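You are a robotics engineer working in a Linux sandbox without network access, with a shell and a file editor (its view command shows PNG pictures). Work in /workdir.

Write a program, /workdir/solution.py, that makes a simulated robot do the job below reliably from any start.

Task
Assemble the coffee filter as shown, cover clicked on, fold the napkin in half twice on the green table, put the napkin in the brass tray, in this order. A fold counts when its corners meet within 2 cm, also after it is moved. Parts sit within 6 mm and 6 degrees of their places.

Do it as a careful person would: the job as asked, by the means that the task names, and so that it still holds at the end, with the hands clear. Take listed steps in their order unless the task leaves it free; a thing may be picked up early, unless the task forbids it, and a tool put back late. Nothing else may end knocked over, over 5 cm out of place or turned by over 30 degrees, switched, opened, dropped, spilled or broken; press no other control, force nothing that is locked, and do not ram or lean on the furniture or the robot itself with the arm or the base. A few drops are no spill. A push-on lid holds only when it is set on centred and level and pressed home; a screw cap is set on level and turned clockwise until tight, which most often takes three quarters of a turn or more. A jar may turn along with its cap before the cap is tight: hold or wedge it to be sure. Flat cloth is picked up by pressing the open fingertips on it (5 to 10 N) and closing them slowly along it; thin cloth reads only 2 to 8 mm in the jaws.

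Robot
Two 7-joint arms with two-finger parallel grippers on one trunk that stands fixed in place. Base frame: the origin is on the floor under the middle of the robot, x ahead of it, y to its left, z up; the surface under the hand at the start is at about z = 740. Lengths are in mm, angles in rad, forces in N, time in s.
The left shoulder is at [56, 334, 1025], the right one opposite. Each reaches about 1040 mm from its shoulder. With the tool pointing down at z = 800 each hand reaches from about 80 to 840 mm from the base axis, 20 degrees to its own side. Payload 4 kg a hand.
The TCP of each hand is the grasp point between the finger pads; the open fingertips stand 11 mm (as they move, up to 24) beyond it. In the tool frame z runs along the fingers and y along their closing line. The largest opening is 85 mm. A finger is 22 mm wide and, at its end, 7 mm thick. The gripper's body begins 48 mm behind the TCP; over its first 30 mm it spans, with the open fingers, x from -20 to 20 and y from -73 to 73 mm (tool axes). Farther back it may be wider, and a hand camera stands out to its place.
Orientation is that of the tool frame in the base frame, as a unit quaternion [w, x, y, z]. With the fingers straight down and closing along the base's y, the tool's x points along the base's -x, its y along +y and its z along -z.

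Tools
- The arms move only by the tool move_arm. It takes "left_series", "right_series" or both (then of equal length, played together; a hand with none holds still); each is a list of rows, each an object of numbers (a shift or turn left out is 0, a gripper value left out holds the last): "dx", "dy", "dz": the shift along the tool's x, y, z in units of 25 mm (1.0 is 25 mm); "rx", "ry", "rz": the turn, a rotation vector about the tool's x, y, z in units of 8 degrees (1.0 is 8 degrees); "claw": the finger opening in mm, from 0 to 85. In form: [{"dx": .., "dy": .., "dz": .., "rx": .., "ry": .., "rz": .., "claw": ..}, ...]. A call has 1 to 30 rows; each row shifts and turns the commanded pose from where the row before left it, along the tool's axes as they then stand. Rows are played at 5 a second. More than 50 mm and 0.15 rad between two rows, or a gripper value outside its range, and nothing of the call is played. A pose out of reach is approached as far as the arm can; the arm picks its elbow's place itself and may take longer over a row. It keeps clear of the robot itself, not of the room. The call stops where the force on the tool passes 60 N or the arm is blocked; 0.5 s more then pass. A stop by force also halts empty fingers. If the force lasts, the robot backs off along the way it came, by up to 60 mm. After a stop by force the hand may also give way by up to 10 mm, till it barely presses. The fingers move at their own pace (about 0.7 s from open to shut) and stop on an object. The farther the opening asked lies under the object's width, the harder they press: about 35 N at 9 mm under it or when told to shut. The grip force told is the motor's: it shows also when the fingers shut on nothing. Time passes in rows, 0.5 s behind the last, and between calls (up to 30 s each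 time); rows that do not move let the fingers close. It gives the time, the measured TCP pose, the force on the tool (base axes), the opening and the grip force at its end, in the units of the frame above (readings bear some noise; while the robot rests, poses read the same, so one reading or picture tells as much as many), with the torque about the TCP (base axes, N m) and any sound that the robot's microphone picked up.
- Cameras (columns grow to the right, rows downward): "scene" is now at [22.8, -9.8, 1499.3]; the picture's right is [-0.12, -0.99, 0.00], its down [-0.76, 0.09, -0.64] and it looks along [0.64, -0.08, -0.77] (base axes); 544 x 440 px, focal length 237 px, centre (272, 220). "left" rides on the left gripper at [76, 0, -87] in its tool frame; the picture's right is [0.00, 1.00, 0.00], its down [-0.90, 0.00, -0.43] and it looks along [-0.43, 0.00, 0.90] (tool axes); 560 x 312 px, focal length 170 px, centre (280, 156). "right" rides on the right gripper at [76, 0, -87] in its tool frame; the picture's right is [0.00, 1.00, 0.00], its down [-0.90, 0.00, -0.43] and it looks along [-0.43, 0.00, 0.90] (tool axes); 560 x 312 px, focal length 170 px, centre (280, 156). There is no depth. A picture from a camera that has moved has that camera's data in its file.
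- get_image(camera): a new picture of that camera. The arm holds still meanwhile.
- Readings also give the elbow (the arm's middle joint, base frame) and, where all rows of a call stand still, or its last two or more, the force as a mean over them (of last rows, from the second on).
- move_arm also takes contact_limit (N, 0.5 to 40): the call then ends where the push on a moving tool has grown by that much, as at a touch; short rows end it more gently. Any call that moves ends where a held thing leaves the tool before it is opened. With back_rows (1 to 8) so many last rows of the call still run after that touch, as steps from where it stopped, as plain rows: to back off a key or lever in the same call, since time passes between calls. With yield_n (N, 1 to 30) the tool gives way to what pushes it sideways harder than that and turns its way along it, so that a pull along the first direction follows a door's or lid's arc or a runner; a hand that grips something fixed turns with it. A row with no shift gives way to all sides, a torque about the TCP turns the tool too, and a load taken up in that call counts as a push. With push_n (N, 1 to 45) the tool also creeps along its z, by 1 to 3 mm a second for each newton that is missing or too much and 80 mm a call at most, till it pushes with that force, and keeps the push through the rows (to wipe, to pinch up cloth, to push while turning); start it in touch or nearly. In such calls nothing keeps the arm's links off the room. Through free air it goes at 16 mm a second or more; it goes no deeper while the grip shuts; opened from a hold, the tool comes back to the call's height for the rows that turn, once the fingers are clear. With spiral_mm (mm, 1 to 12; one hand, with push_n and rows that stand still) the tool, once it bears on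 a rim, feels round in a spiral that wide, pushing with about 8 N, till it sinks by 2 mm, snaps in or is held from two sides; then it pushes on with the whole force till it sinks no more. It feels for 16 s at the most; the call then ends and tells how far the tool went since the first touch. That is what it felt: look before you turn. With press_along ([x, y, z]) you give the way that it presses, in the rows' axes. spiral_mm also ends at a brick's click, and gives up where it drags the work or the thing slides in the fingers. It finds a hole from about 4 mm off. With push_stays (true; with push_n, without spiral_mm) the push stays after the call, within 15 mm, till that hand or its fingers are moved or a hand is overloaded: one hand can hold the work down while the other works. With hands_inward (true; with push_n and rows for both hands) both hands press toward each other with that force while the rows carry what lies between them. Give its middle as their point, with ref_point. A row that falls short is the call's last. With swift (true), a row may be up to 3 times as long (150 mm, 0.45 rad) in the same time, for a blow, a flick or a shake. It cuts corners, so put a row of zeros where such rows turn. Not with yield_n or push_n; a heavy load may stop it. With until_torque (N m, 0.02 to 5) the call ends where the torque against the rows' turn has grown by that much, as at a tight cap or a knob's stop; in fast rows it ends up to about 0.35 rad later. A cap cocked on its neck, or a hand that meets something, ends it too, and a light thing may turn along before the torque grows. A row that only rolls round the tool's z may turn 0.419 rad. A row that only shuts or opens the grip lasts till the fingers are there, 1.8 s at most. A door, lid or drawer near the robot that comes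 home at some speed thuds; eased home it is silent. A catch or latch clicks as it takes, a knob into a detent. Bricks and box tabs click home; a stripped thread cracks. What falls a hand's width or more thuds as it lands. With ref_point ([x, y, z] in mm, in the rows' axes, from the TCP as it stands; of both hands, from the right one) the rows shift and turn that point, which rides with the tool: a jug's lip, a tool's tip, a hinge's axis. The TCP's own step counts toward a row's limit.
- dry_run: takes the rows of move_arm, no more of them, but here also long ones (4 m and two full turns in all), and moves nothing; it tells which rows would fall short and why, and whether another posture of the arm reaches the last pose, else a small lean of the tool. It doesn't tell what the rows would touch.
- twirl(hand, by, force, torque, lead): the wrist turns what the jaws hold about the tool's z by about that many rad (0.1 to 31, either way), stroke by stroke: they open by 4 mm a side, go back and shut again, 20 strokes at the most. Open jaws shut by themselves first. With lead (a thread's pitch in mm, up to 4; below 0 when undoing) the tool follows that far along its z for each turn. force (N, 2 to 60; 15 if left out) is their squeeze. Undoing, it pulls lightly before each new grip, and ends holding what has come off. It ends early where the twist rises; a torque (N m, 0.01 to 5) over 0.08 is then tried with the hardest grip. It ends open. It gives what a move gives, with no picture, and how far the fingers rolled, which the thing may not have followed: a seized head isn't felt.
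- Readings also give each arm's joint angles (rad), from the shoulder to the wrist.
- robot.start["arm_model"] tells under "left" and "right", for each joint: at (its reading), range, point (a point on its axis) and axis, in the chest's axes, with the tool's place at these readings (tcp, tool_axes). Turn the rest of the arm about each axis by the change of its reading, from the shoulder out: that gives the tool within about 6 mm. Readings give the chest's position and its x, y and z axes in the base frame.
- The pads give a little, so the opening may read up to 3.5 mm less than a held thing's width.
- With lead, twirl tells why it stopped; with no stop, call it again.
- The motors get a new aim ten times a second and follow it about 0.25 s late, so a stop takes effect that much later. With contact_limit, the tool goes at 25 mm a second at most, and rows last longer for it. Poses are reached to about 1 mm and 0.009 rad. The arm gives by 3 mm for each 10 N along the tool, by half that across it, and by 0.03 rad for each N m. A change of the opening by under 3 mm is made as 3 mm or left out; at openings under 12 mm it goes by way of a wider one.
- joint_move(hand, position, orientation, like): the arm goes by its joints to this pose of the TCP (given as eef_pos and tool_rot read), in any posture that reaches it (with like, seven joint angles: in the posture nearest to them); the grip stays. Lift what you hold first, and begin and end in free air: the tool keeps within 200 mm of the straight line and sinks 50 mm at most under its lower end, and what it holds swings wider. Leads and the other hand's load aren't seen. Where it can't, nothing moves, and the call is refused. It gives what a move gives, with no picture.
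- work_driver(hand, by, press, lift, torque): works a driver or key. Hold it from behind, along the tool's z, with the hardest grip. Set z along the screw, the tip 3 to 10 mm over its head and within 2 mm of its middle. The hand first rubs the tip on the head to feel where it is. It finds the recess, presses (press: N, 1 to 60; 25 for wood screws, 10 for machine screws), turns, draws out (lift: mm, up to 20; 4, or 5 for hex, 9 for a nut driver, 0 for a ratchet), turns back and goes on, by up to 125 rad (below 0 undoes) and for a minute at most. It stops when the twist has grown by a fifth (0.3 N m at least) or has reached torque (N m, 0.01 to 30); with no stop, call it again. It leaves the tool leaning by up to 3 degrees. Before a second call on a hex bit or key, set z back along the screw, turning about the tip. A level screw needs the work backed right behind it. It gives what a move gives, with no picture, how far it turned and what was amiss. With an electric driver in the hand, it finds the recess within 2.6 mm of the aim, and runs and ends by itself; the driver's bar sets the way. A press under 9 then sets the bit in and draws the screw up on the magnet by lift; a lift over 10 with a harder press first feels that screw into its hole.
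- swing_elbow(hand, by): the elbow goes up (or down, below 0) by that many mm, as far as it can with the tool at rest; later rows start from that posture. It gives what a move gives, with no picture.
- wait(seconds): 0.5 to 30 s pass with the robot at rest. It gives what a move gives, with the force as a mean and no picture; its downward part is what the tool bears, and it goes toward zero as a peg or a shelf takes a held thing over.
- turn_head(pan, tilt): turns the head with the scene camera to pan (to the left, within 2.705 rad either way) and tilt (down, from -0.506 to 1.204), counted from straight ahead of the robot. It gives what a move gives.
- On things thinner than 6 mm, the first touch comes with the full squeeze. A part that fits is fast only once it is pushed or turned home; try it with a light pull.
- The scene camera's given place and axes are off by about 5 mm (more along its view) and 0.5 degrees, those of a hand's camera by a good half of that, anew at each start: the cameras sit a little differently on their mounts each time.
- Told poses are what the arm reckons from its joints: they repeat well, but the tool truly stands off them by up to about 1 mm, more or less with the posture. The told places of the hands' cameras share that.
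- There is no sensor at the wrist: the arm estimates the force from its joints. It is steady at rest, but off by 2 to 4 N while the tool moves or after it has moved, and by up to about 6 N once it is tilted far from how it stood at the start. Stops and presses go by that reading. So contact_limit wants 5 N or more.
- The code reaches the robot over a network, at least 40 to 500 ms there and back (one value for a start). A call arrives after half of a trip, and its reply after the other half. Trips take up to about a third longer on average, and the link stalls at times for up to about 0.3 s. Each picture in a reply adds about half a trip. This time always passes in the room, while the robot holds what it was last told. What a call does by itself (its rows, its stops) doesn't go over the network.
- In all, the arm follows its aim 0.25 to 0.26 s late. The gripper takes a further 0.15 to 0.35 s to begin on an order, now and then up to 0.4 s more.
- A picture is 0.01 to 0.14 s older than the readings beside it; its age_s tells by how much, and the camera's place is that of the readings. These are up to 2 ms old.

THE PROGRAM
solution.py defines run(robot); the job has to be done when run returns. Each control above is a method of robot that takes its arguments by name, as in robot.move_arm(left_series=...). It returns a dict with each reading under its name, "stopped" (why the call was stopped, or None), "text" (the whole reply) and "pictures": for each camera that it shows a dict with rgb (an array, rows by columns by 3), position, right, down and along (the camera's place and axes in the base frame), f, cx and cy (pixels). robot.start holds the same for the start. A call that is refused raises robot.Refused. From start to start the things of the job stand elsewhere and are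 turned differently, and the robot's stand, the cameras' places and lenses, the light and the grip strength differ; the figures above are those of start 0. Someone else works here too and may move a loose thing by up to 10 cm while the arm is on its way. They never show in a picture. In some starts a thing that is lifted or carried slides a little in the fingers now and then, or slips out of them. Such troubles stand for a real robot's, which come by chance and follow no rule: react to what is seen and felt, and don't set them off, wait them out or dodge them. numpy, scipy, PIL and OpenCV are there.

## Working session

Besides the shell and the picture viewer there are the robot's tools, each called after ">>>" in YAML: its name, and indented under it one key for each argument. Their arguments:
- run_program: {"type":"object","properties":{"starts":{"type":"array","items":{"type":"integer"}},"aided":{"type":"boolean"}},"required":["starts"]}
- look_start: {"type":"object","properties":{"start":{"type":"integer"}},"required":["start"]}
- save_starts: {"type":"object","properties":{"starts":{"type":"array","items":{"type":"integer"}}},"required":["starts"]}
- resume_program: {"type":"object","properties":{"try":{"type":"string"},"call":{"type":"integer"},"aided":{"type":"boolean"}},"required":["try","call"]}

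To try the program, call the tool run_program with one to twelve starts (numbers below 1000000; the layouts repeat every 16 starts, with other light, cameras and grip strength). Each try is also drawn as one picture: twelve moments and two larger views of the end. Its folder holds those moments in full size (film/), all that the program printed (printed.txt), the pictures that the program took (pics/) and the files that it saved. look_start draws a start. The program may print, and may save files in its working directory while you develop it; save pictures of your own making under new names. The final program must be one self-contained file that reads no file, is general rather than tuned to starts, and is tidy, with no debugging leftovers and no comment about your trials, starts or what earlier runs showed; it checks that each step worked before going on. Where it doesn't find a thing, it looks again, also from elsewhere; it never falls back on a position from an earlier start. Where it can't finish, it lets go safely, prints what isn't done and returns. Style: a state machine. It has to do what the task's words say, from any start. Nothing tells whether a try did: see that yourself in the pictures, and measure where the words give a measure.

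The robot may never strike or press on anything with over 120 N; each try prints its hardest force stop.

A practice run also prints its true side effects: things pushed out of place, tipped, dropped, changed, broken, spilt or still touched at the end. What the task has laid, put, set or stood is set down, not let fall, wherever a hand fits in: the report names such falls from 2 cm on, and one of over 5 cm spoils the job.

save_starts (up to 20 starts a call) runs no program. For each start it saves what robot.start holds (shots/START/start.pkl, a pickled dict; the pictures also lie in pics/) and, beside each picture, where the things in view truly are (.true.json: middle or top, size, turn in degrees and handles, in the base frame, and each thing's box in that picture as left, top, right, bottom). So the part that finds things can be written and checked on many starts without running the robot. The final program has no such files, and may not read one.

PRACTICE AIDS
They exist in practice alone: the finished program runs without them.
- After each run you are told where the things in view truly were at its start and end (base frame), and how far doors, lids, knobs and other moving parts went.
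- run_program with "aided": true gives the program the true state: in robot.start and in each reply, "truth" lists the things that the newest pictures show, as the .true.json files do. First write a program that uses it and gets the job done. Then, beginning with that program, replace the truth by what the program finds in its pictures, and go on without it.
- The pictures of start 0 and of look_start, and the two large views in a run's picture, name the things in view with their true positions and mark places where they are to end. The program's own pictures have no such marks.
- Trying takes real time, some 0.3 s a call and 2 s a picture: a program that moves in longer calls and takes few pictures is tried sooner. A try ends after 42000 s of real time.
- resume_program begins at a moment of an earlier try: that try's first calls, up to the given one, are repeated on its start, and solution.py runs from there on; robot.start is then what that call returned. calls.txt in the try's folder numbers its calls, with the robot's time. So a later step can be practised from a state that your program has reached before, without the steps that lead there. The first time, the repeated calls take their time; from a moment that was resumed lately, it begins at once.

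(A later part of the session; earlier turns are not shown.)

```bash
cd /workdir; cat dev/e26.py; echo ------; cat dev/lib1.py; echo -----; cat dev/cl.py; echo ----; cat dev/which.py; echo; cat dev/mock.py; cat dev/ld.py
```

```text
V = dict(start=0, stop=9, ang=50, ang2=15, yR=100, yR2=60, over=26, o0=-6, th=48, gam=0, gam2=0, rise=3, deep=12, w=56, lowz=-20, sh=240, over2=36, press=2.5, over3=22, z6=8, flop=-3,
         lean=(15, 45), zlay=(20, 25))
V.update(VARIANT)
def frame(ang): n = np.array([np.sin(rad(ang)), np.cos(rad(ang)), 0]); return n, np.cross(n, Z)
def offs(b, tag, ang):
    n, d = frame(ang); O = own(b); say(tag, 'T-B(d,n)', fmt(np.array([O[0] - O[3], O[1] - O[2]]) @ np.array([d, n]).T)); rel(b, tag)
OFF = dict(left=143, right=-156.5)
def way1(b, h, pts): return [tp([edge(b) + s, V['yR'] - 100 + OFF[h], 740 + z], rv(-rad(V['lean'][h == 'right']) * t * -Y) @ down(sg[h] * rad(90))) for s, z, t in pts]
def lift1(b):
    C = b.corners(); u = unit(at(C['fr'] + C['fl'] - C['nr'] - C['nl'], 0)); v = np.cross(Z, u); a = np.arctan2(u[1], u[0]); W0 = 44; c = sum(C.values()) / 4
    g = dict(left=c + 143 * v - u, right=c - 156.5 * v + 3.5 * u)
    b.play({h: b.turn_path(h, at(g[h], 850), a + sg[h] * rad(90), W0) for h in H}, 'to')
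    pinch(b, g, W0)
    b.play({h: b.path(h, [(at(g[h], 805),), (at(g[h], 942),)] + way1(b, h, [(-25, 185, 0), (-25, 115, 0)]), 25) for h in H}, 'lift')
def sync(paths):
    n = max(map(len, paths.values())); out = {}
    for h, v in paths.items(): out[h] = [v[min(len(v) - 1, int(np.ceil((i + 1) * len(v) / n)) - 1)] for i in range(n)]
    return out
def both(b, ways, step=20., turn=.13):
    out = {h: [] for h in ways}; cur = {h: b.cmd[h] for h in ways}
    for k in range(len(next(iter(ways.values())))):
        r = {h: Rot.from_matrix(cur[h][1].T @ ways[h][k][1]).as_rotvec() for h in ways}
        n = max(1, *[int(np.ceil(max(np.linalg.norm(ways[h][k][0] - cur[h][0]) / step, np.linalg.norm(r[h]) / turn))) for h in ways])
        for h in ways:
            out[h] += [(cur[h][0] + (ways[h][k][0] - cur[h][0]) * i / n, cur[h][1] @ rv(r[h] * i / n), None) for i in range(1, n + 1)]; cur[h] = ways[h][k][:2]
    return out
def lay1(b):
    e = 146 - V['o0']; xe = edge(b); yc = V['yR'] - 100
    b.play(both(b, {h: way1(b, h, [(30, 80, .5), (e - 40, 38, 1), (e - 6, V['zlay'][h == 'right'], 1)]) for h in H}), 'lay')
    b.play({'right': [(*b.cmd['right'], 20)] * 3}, 'open')
    g = np.array([xe + 48, yc - 140, 743.]); R = down(-rad(90))
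    b.play({'right': b.path('right', [(b.cmd['right'][0] - b.cmd['right'][1][:, 2] * 40,), (at(g, 810), R, 50)], 25)}, 'up'); b.pic('right', 'f0'); offs(b, 'lay', 90)
    b.play({'right': b.path('right', [(g + Z * (tip(50) + k),) for k in (10, 3, 0, -V['press'])])}, 'press')
    P = dict(b.cmd); K0 = at((own(b)[0] + own(b)[3]) / 2, 740); K1 = np.array([xe - V['over'], V['yR'], 740])
    def pose(h, t): Q = rv(t * rad(90 - V['ang']) * Z); return (K0 + (K1 - K0) * t + Q @ (P[h][0] - K0), Q @ P[h][1], None)
    b.play({h: [pose(h, t) for t in (1 - np.cos(np.linspace(0, np.pi, 21)[1:])) / 2] for h in H}, 'turn')
    b.play({'right': b.path('right', [(b.cmd['right'][0] + Z * 20,), (b.cmd['right'][0] + Z * 130,)], 25)}, 'up')
    b.pic('scene', 'f1'); offs(b, 'turn', V['ang'])
def fpose(low, R, w): return (low - R[:, 1] * np.sign(-R[2, 1]) * w / 2 - R[:, 2] * tip(w), R, w)
def face(b, ks, ang, gam, tag, first=True):
    xe = edge(b); n, d = frame(ang); O = own(b)[ks]; w = V['w']; e = frame(gam)[0]
    def Rt(th): return rv(-rad(gam) * Z) @ rv(rad(th) * X) @ down(np.pi)
    R = Rt(V['th']); low = np.array([xe - 15, 0, 740 + V['lowz']]); low[1] = ((O @ e).max() + V['deep'] - low @ e) / e[1]
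    if first: b.play({'right': b.turn_path('right', b.cmd['right'][0] + Z * 30, np.pi - rad(gam), w)}, 'turn')
    b.play({'right': b.path('right', [fpose(at(low - e * 48, 800 if first else 785), Rt(30 if first else 40), w)] + [fpose(at(low - e * 48, 760), Rt(33), w), fpose(low - e * 44, Rt(38), w)])}, 'lean')
    b.play({'right': b.path('right', [fpose(low, R, w)], 20)}, 'in'); b.pic('right', tag + '0')
    low1 = at(low, 740 + V['rise']); A = np.array([R[:, 0], -R[:, 2], R[:, 1]])
    b.play({'right': b.path('right', [fpose(low1, R, w)], 6)}, 'rise'); b.pic('right', tag + '1'); rel(b, 'rise', low1, A)
    b.play({'right': [fpose(low1, R, x) for x in (48, 39, 30, 21, 13)] + [(fpose(low1, R, 2)[0], R, 0)] * 4}, 'shut'); b.pic('right', tag + '2'); rel(b, 'grip', low1, A)
    b.grip = O.mean(0) - low1
def tipof(b, h): return b.cmd[h][0] + b.cmd[h][1][:, 2] * 24.5
def run(robot):
    b = Bot(robot); say(VARIANT); A, B = V['ang'], V['ang2']
    if V['start'] > 0: b.pic('scene', 's')
    if V['start'] <= 0: robot.turn_head(pan=0, tilt=1.1); b.n += 1; lift1(b); say('lift', b.n)
    if V['start'] <= 1 <= V['stop']: lay1(b)
    if V['start'] <= 2 <= V['stop']: face(b, [0, 3], A, V['gam'], 'g')
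    xe = edge(b); n, d = frame(B)
    if V['start'] <= 3 <= V['stop']:
        P = dict(b.cmd); K = at(tipof(b, 'right') + b.grip, 740); K2 = np.array([xe - V['over2'], V['yR2'], 740.])
        def way(h, pts):
            out = []
            for s, z, t in pts:
                Q = rv(t * rad(A - B) * Z); out.append((K + (K2 - K) * t + Q @ (P[h][0] - K) + frame(A + (B - A) * t)[1] * s + Z * (z - (V['rise'] if h == 'right' else V['zlay'][0] - 4)), Q @ P[h][1]))
            return out
        def step(name, pts, cam='scene'):
            b.play(both(b, {h: way(h, pts) for h in H}, 25), name); b.pic(cam, name); rel(b, name)
        step('w2', [(10, 60, 0), (60, 200, 0), (50, 345, 0), (-75, 345, 1), (-75, 265, 1)])
        step('w3', [(20, 225, 1), (V['sh'] - 20, 125, 1), (V['sh'], 115, 1)])
        O = own(b); K2 = at((O[1] + O[2]) / 2, 740); s = V['sh'] - (K2 - [xe - V['over2'], V['yR2'], 740]) @ d
        step('w4', [(s - 30, 135, 1), (100, 115, 1), (30, 50, 1)], 'right')
        step('w5', [(0, 16, 1)], 'right')
        O = own(b); K2 += at(O[1] + O[2] - O[0] - O[3], 0) / 2 - n * V['flop'] + d * 4; step('w6', [(0, V['z6'], 1)], 'right')
    if V['start'] <= 4 <= V['stop']:
        R = b.cmd['right'][1]; low = tipof(b, 'right'); e = unit(at(R[:, 2], 0))
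        b.play({'right': [fpose(low, R, 16)] * 4 + b.path('right', [fpose(low - e * 12, R, 16), fpose(low - e * 40, R, 16), fpose(low - e * 45 + Z * 20, R, 16)], 10)}, 'off'); b.pic('right', 'r'); rel(b, 'off')
        b.play({'left': [(*b.cmd['left'], 20)]}, 'open'); b.play({'left': b.path('left', [(b.cmd['left'][0] + Z * 40,), (b.cmd['left'][0] + Z * 150 + Y * 60,)], 25)}, 'up')
        b.pic('right', 'r0'); b.pic('scene', 'r1'); rel(b, 'fold2')
    if V['start'] <= 5 <= V['stop']:
        O = own(b); K = at(n * (O @ n).mean() + d * (O @ d).mean(), 740); dg = (n + d) / 2 ** .5; g = K + dg * 70; R = b.cmd['right'][1]; go = -dg * (K[0] - xe + V['over3']) / dg[0]
        b.play({'right': b.path('right', [fpose(tipof(b, 'right') + Z * 25, R, 30), fpose(g + Z * 45, R, 30)], 25)}, 'over')
        b.play({'right': b.path('right', [fpose(g + Z * 15, R, 30), fpose(g + Z * 0, R, 30)], 5)}, 'press', contact_limit=6); g = tipof(b, 'right'); g = b.cmd['right'][0]; say('F', b.last['right_force'], b.pose('right')[0] - g)
        b.play({'right': b.path('right', [(g + go,)], 8)}, 'drag'); b.play({'right': b.path('right', [(g + go + Z * 30,)], 15)}, 'up'); b.pic('right', 'd0'); rel(b, 'drag')
        face(b, [0, 1, 2, 3], B, V['gam2'], 'h', False)
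    if V['start'] <= 6 <= V['stop']:
        t = b.truth['brass tray']; c = at(t['centre'], 744); ty = (t['yaw'] + 45) % 90 - 45; n2, d2 = frame(-ty); dg = (n2 + d2) / 2 ** .5
        R = b.cmd['right'][1]; R2 = rv(rad(B + ty) * Z) @ R; p = tipof(b, 'right')
        b.play({'right': b.path('right', [tp(p + (n + d) * 10 + Z * 50, R), tp(p + (n + d) * 80 + Z * 170, R), tp(p + (n + d) * 100 + Z * 260, R)], 25)}, 'lift'); b.pic('scene', 'c0'); rel(b, 'lift')
        def way(pts): return [tp(c + dg * s + Z * z, R2) for s, z in pts]
        b.play({'right': b.path('right', way([(150, 265), (150, 235)]), 30)}, 'over'); b.pic('scene', 'c1')
        b.play({'right': b.path('right', way([(100, 190), (-60, 50), (-95, 32)]), 20)}, 'lay'); b.pic('scene', 'c2'); rel(b, 'lay', c)
        low = tipof(b, 'right'); e = unit(at(R2[:, 2], 0))
        b.play({'right': [fpose(low, R2, 16)] * 2 + b.path('right', [fpose(low - e * 40, R2, 16), fpose(low - e * 60 + Z * 100, R2, 16)], 15)}, 'off'); b.pic('right', 'c3'); b.pic('scene', 'c4'); rel(b, 'end', c)
------
import numpy as np, cv2, pickle, time
from scipy.spatial.transform import Rotation as Rot

def quat_R(q):
    return Rot.from_quat([q[1], q[2], q[3], q[0]]).as_matrix()
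def R_quat(R):
    x, y, z, w = Rot.from_matrix(R).as_quat(); return [float(v) for v in (w, x, y, z)]
DOWN = np.diag([-1., 1., -1.])
CAM = np.array([76., 0, -87])
def rv(v): return Rot.from_rotvec(np.array(v, float)).as_matrix()
def down(yaw=0., pitch=0., roll=0.):
    return rv([0, 0, yaw]) @ rv([0, -pitch, 0]) @ rv([roll, 0, 0]) @ DOWN
def tip(w): return 11 + 57.15 * (np.cos(np.arcsin(w / 114.3 - 0.092)) - 0.759)
rad = np.radians
def unit(v): return np.array(v, float) / np.linalg.norm(v)
_log = open('log.txt', 'w')
say = print
def print(*a): say(*a, file=_log, flush=True)
KNOWN = ('time', 'left_', 'right_', 'chest', 'head', 'left joints', 'right joints')

class Bot:
    def __init__(s, robot):
        s.r = robot; s.last = robot.start; s.truth = {}; s.n = 0
        s.note(robot.start)
        s.cmd = {h: s.pose(h) for h in ('left', 'right')}
    def note(s, rep):
        if 'left_eef_pos' in rep: s.last = rep
        for t in rep.get('truth') or []: s.truth[t['name']] = t
        return rep
    def pose(s, h):
        return np.array(s.last[h + '_eef_pos'], float), quat_R(s.last[h + '_tool_rot'])
    def path(s, h, way, step=40., turn=0.13):
        p, R = s.cmd[h]; out = []
        for w in way:
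            p1 = np.array(w[0], float); R1 = R if len(w) < 2 or w[1] is None else w[1]
            r = Rot.from_matrix(R.T @ R1).as_rotvec()
            n = max(1, int(np.ceil(max(np.linalg.norm(p1 - p) / step, np.linalg.norm(r) / turn))))
            for i in range(1, n + 1):
                out.append((p + (p1 - p) * i / n, R @ rv(r * i / n), w[2] if len(w) > 2 else None))
            p, R = p1, R1
        return out
    def rows(s, h, poses):
        p, R = s.cmd[h]; rows = []
        for p1, R1, claw in poses:
            t = R.T @ (p1 - p) / 25.; r = Rot.from_matrix(R.T @ R1).as_rotvec() / rad(8)
            row = dict(zip(('dx', 'dy', 'dz', 'rx', 'ry', 'rz'), map(float, [*t, *r])))
            if claw is not None: row['claw'] = float(claw)
            rows.append(row); p, R = p1, R1
        return rows
    def play(s, paths, tag='', **kw):
        n = max(map(len, paths.values()))
        paths = {h: list(v) + [v[-1]] * (n - len(v)) for h, v in paths.items()}
        for i in range(0, n, 30):
            part = {h: v[i:i + 30] for h, v in paths.items()}
            rep = s.note(s.r.move_arm(**{h + '_series': s.rows(h, v) for h, v in part.items()}, **kw)); s.n += 1
            for h, v in part.items():
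                s.cmd[h] = v[-1][:2]
                if 'out of reach' in rep['text']:
                    say('REACH', tag, [l[:200] for l in rep['text'].split('\n') if 'reach' in l]); s.show(rep, paths, tag); raise SystemError('reach')
                if rep['stopped']:
                    if 'contact_limit' not in kw: say('STOP', tag, str(rep['stopped'])[:100])
                    k = int(np.argmin([np.linalg.norm(q[0] - s.pose(h)[0]) for q in v]))
                    s.cmd[h] = (s.pose(h)[0], v[k][1])
            if rep['stopped']: break
        s.show(rep, paths, tag)
        return rep
    def show(s, rep, hands, tag=''):
        for h in hands:
            p, R = s.pose(h)
            print(f"#{s.n} {rep['time']} {tag} {h} at {p} err {np.round(p - s.cmd[h][0], 1)} {np.round(np.degrees(Rot.from_matrix(R @ s.cmd[h][1].T).magnitude()), 1)}deg F {rep[h + '_force']} w {rep[h + '_grip_width']} g {rep[h + '_grip_force']}")
        for l in rep['text'].split('\n'):
            if not l.startswith(KNOWN): print('    |', l[:110])
    def go(s, h, p, R=None, claw=None, step=40., tag='go', **kw):
        return s.play({h: s.path(h, [(p, R, claw)], step)}, tag, **kw)
    def claw(s, h, ws, tag='claw', **kw):
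        return s.play({h: [(*s.cmd[h], w) for w in ws]}, tag, **kw)
    def pic(s, cam, name):
        rep = s.note(s.r.get_image(camera=cam)); p = rep['pictures'][cam]; s.n += 1
        pickle.dump(dict(pic=p, truth=dict(s.truth), last={k: v for k, v in s.last.items() if k not in ('pictures', 'left', 'right', 'scene')}), open(name + '.pkl', 'wb'))
        cv2.imwrite(name + '.png', p['rgb'][..., ::-1]); return p
    def nap(s):
        t = s.truth['napkin']; c = np.array(t['own_corners']); print('   NAP', c.astype(int).tolist(), 'top', t['top_z'], 'open', t['lies_open'], {k: v for k, v in t.items() if k not in ('name', 'corners', 'own_corners', 'top_z', 'lies_open', 'centre')})
    def corners(s):
        c = np.array(s.truth['napkin']['own_corners']); m = c.mean(0)
        if not hasattr(s, 'idx'):
            f = lambda a, b: np.argmax((c - m) @ [a, b, 0])
            s.idx = dict(nl=f(-1, 1), nr=f(-1, -1), fl=f(1, 1), fr=f(1, -1))
        return {k: c[i] for k, i in s.idx.items()}
    def az(s, h, p): return np.arctan2(p[1] - (334 if h == 'left' else -334), p[0] - 58)
    def turn_path(s, h, p, yaw1, claw=None):
        R = s.cmd[h][1]; y = np.arctan2(-R[0, 1], R[1, 1])
        est = s.az(h, s.cmd[h][0]) + np.pi + (-1 if h == 'left' else 1) * s.last[h + '_joint angles'][6]
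        yaw0 = y + 2 * np.pi * np.round((est - y) / 2 / np.pi)
        yaw1 = s.az(h, p) + (yaw1 - s.az(h, p)) % (2 * np.pi)
        n = max(1, int(np.ceil(abs(yaw1 - yaw0) / 0.13)), int(np.ceil(np.linalg.norm(p - s.cmd[h][0]) / 40))); p0 = s.cmd[h][0]
        return [(p0 + (p - p0) * i / n, down(yaw0 + (yaw1 - yaw0) * i / n), claw) for i in range(1, n + 1)]
-----
H = ('left', 'right'); sg = dict(left=1, right=-1); X = np.array([1., 0, 0]); Y = np.array([0, 1., 0])
def pinch(b, g, W0, push=8, lay=1, rate=5.5):
    b.play({h: b.path(h, [(at(g[h], 740 + 1.5 * lay + k + 11 * abs(b.cmd[h][1][2, 0])) - b.cmd[h][1][:, 2] * tip(W0),) for k in (12, 5, 1.5)]) for h in g}, 'down')
    ws = [W0] * 3 + list(np.linspace(W0, 13, int((W0 - 13) / rate) + 2)[1:]) + [0]
    b.play({h: [(*b.cmd[h], w) for w in ws] for h in g}, 'pinch', push_n=push)
    for h in g: b.cmd[h] = (at(b.cmd[h][0], b.pose(h)[0][2] - 4.5), b.cmd[h][1])
def own(b): return np.array(b.truth['napkin']['own_corners'])
def fmt(o): return ' | '.join(' '.join(str(int(round(x))) for x in q) for q in o)
def tp(p, R, w=None): return (np.array(p, float) - R[:, 2] * 24.5, R, w)
def edge(b): return b.truth['green table']['top'][0] - 352.5
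def spread(b): O = own(b); return int(max(np.linalg.norm(p - q) for p in O for q in O))
def rel(b, tag, o=None, A=np.eye(3)):
    O = own(b); o = np.array([edge(b), 0, 740]) if o is None else o
    say(f'{tag:5} #{b.n}', [b.last[h + '_grip_width'] for h in H], fmt((O - o) @ A.T), 'max', spread(b), 'top', int(b.truth['napkin']['top_z'] - 740), 'REACH' * ('reach' in open('log.txt').read()))
def fold1(b):
    C = b.corners(); u = unit(at(C['fr'] + C['fl'] - C['nr'] - C['nl'], 0)); v = np.cross(Z, u); a = np.arctan2(u[1], u[0])
    N = dict(left='nl', right='nr'); F = dict(left='fl', right='fr'); W0 = 56; xe = edge(b); c = sum(C.values()) / 4
    off = {h: sg[h] * (171.5 - V['ins'][h == 'right']) for h in H}
    g = {h: c + off[h] * v + u * V['du'][h == 'right'] for h in H}; yc = c[1] + V['shift']
    b.play({h: b.turn_path(h, at(g[h], 850), a + sg[h] * rad(90), W0) for h in H}, 'to')
    pinch(b, g, W0)
    R = {h: down(sg[h] * rad(90)) for h in H}
    def way(h, pts): return [tp([xe + s, yc + off[h], 740 + z], R[h]) for s, z in pts]
    b.play({h: b.path(h, [(at(g[h], 805),), (at(g[h], 942),)] + way(h, [(-25, 185), (-25, 125)]), 25) for h in H}, 'lift')
    e = 160 + V['margin']
    b.play({h: b.path(h, way(h, [(40, 95), (e - 35, 20), (e, 12)]), 20) for h in H}, 'lay')
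    b.play({h: [(*b.cmd[h], 20)] for h in H}, 'open')
    b.play({h: b.path(h, [(b.cmd[h][0] + Z * 40,), (b.cmd[h][0] + Z * 120 - X * 80,)], 25) for h in H}, 'up')
    b.pic('left', 'f1'); O = own(b); say('fold1', b.n, 'T-B', fmt([O[0] - O[3], O[1] - O[2]]), 'edge', int(O[:, 0].mean() - xe), 'top', int(b.truth['napkin']['top_z'] - 740))
----

NAPC = {0: [642.0, -95.0], 1: [467.0, -62.0], 2: [460.0, 22.0], 3: [619.0, 38.0], 4: [609.0, -9.0], 5: [679.0, -12.0], 6: [458.0, 67.0], 7: [457.0, 80.0], 8: [522.0, 89.0], 9: [555.0, 23.0], 10: [552.0, 74.0], 11: [532.0, -63.0], 12: [442.0, 27.0], 13: [643.0, -51.0], 14: [554.0, 88.0], 15: [609.0, 79.0]}
def which(b): return min(NAPC, key=lambda s: np.linalg.norm(np.array(NAPC[s]) - b.truth['napkin']['centre'][:2]))
Z = np.array([0, 0, 1.])
def at(p, z): return np.array([p[0], p[1], z], float)
def arc(p0, p1, height, n=16):
    return [p0 + (p1 - p0) * (1 - np.cos(t)) / 2 + Z * height * np.sin(t) ** 1.3 for t in np.linspace(0, np.pi, n + 1)[1:].clip(0, np.pi - 1e-9)]
def gaps(b, tag):
    C = b.corners(); b.nap()
    say(tag, 'nl-fl', (C['nl'] - C['fl']).astype(int), 'nr-fr', (C['nr'] - C['fr']).astype(int), 'fr-fl', (C['fr'] - C['fl']).astype(int),
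        'max', int(max(np.linalg.norm(p - q) for p in C.values() for q in C.values())))

"""python dev/mock.py RUN : smoke test of solution.py with a kinematic robot that replays RUN's nearest pictures"""
import glob, os, pickle, sys, numpy as np
from scipy.spatial.transform import Rotation as Rot
run = sys.argv[1]; recs = [pickle.load(open(f, 'rb')) for r in sys.argv[1:] for f in sorted(glob.glob(f'/workdir/runs/{r}/*.pkl'))]
recs = [d for d in recs if 'pic' in d]
os.makedirs('/tmp/mock', exist_ok=True); os.chdir('/tmp/mock')
class Robot:
    class Refused(Exception): pass
    def __init__(s):
        s.start = pickle.load(open(f'/workdir/shots/{int(run.split("start")[1]) % 16}/start.pkl', 'rb')); s.st = dict(s.start); s.st['stopped'] = None; s.st['text'] = ''; s.n = 0
    def turn_head(s, **k): return dict(s.st)
    def wait(s, **k): return dict(s.st)
    def dry_run(s, **k): return dict(s.st, text='every row is in reach')
    def get_image(s, camera):
        c = [d for d in recs if d.get('cam', 'scene' if d['pic']['rgb'].shape[0] == 440 else 'x') == camera]
        if camera != 'scene':
            f = lambda d: np.linalg.norm(np.array(d['last'][camera + '_eef_pos']) - s.st[camera + '_eef_pos']) + 100 * (1 - abs(np.dot(d['last'][camera + '_tool_rot'], s.st[camera + '_tool_rot'])))
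            c = [min(c, key=f)]
        return dict(s.st, pictures={camera: c[0]['pic']}, truth=list(c[0]['truth'].values()))
    def move_arm(s, **k):
        s.n += 1; assert s.n < 900
        for h in ('left', 'right'):
            rows = k.get(h + '_series')
            if not rows: continue
            assert len(rows) <= 30
            p = np.array(s.st[h + '_eef_pos'], float); w, x, y, z = s.st[h + '_tool_rot']; R = Rot.from_quat([x, y, z, w])
            for r in rows:
                t = np.array([r['dx'], r['dy'], r['dz']]) * 25; a = np.radians(8) * np.array([r['rx'], r['ry'], r['rz']]); assert np.linalg.norm(t) <= 50 and np.linalg.norm(a) <= .15, r
                p = p + R.apply(t); R = R * Rot.from_rotvec(a)
                if 'claw' in r:
                    assert 0 <= r['claw'] <= 85; w0 = s.st[h + '_grip_width']; s.st[h + '_grip_width'] = r['claw'] or {78: 54, 36: 12, 40: 16}.get(round(w0), 2)
            x, y, z, w = R.as_quat(); s.st[h + '_eef_pos'] = np.round(p, 2).tolist(); s.st[h + '_tool_rot'] = [w, x, y, z]
        return dict(s.st, text='heard: snap' if 'push_n' in k else '', stopped='touch' if k.get('contact_limit', 10) < 10 else None)
g = {}; exec(compile(open('/workdir/solution.py').read(), 'solution.py', 'exec'), g); g['run'](Robot())
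import glob, pickle, sys, time, numpy as np, cv2
np.set_printoptions(precision=1, suppress=True, linewidth=200)
exec(''.join(open(f).read() for f in sorted(glob.glob('/workdir/src/*.py'))))
def hand_of(d):
    c = d['cam']
    if c == 'scene': return None
    w, x, y, z = d['last'][c + '_tool_rot']; return Pose(np.array(d['last'][c + '_eef_pos'], float), Rotation.from_quat([x, y, z, w]).as_matrix(), d['last'][c + '_grip_width'])
def mounts(run):
    import re
    l = [l for l in open(glob.glob(f'/workdir/runs/{run}/log.txt')[0]) if l.startswith('calib')]
    return {k: np.array(v) for k, v in eval(l[0][l[0].index('{'):]).items()} if l else {}
def load(f):
    d = pickle.load(open(f, 'rb')); v = View(d['cam'], d['pic'], d.get('mount', np.zeros(6)), hand_of(d)); v.truth = d['truth']; v.who = d.get('who'); v.last = d['last']; v.name = f.split('runs/')[-1][:-4]; return v
def views(run):
    vs = [load(f) for f in sorted(glob.glob(f'/workdir/runs/{run}/p[0-9]*.pkl'))]; m = mounts(run)
    for v in vs:
        if v.camera in m: v.remount(m[v.camera])
    return vs
NAME = dict(saucer='drip saucer', pot='filter pot', chamber='coffee chamber', plunger='plunger', cover='filter cover')
def runs(pat): return [r.split('/')[-1] for r in sorted(glob.glob('/workdir/runs/' + pat))]
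def sheet(ims, cols, out='/tmp/s.png', names=None):
    ims = [np.ascontiguousarray(np.clip(i if i.ndim == 3 else np.dstack([i] * 3), 0, 255).astype('u1')[..., ::-1]) for i in ims]
    h, w = max(i.shape[0] for i in ims), max(i.shape[1] for i in ims); ims = [np.pad(i, ((0, h - i.shape[0]), (0, w - i.shape[1]), (0, 0))) for i in ims]
    for i, n in zip(ims, names or []): cv2.putText(i, str(n), (2, 12), 0, .42, (0, 255, 255))
    while len(ims) % cols: ims.append(ims[0] * 0)
    cv2.imwrite(out, np.vstack([np.hstack(ims[i:i + cols]) for i in range(0, len(ims), cols)]))
```

```bash
cd /workdir; ls runs | tail -30
```

```text
053_start9
054_start9
055_start9
056_start0
056_start2
056_start5
057_start9
058_start0
058_start1
058_start2
058_start3
058_start4
058_start5
058_start6
058_start7
059_start0
059_start1
059_start3
059_start4
059_start5
059_start6
059_start7
059_start8
060_start0
060_start1
060_start3
060_start4
060_start5
060_start6
060_start7
```

```bash
cd /workdir; grep -h "CMP seated\|CMP base" runs/060_*/log.txt runs/059_*/log.txt | awk '{print $2,$4,$3}' | sort | awk '{k=$1" "$2; a[k]=a[k]" "$3} END{for(k in a) print k":"a[k]}'; grep -h "PRINT" runs/060_*/log.txt | sort | uniq -c
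```

```text
seated pot: 0.72 0.77 0.78 0.80 0.80 0.85 0.86 0.86 0.87 0.88 0.89 0.89 0.89 0.90 0.90 0.90 0.90 0.90 0.90 0.92 0.92 0.97 0.97 0.97
seated cover: 0.48 0.55 0.55 0.56 0.56 0.57 0.58 0.59 0.73 0.78 0.79 0.79 0.79 0.85 0.85 0.85 0.87 0.87 0.90 0.90 0.91 0.92 0.92 0.93 0.94 0.95 0.95 0.96
base chamber: 0.96 0.96 0.96 0.97 0.98 0.99 0.99 1.00 1.00 1.00 1.00 1.00
base pot: 0.96 0.96 0.97 0.97 0.98 0.99
seated plunger: 0.72 0.72 0.73 0.75 0.77 0.77 0.80 0.81 0.83 0.83 0.83 0.84 0.84 0.85 0.87 0.88 0.89 0.89 0.90 0.97 0.97 0.97 0.97
seated chamber: 0.53 0.57 0.57 0.57 0.57 0.58 0.58 0.73 0.91 0.92 0.92 0.93 0.94 0.95 0.96 0.96 0.96 0.99 0.99 1.00 1.00 1.00 1.00
base saucer: 0.96 0.99 0.99 0.99 0.99 1.00 1.00
      5 PRINT click_cover: the cover's knob was not felt
      2 PRINT fetch_part: it slipped from the fingers
      1 PRINT fetch_part: the chamber is not in the fingers
      1 PRINT fetch_part: the cover is not in the fingers
      1 PRINT fetch_part: the pot is not in the fingers
      2 PRINT not done
      2 PRINT stack_part: it slipped from the fingers
      1 PRINT stack_part: the cover has slid in the fingers
      2 PRINT stack_part: the plunger is not seen in its place
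      2 PRINT stack_part: the pot has slid in the fingers
      1 PRINT take_stock: it slipped from the fingers
      5 PRINT take_stock: the cover was not found
      3 PRINT take_stock: the plunger was not found
```

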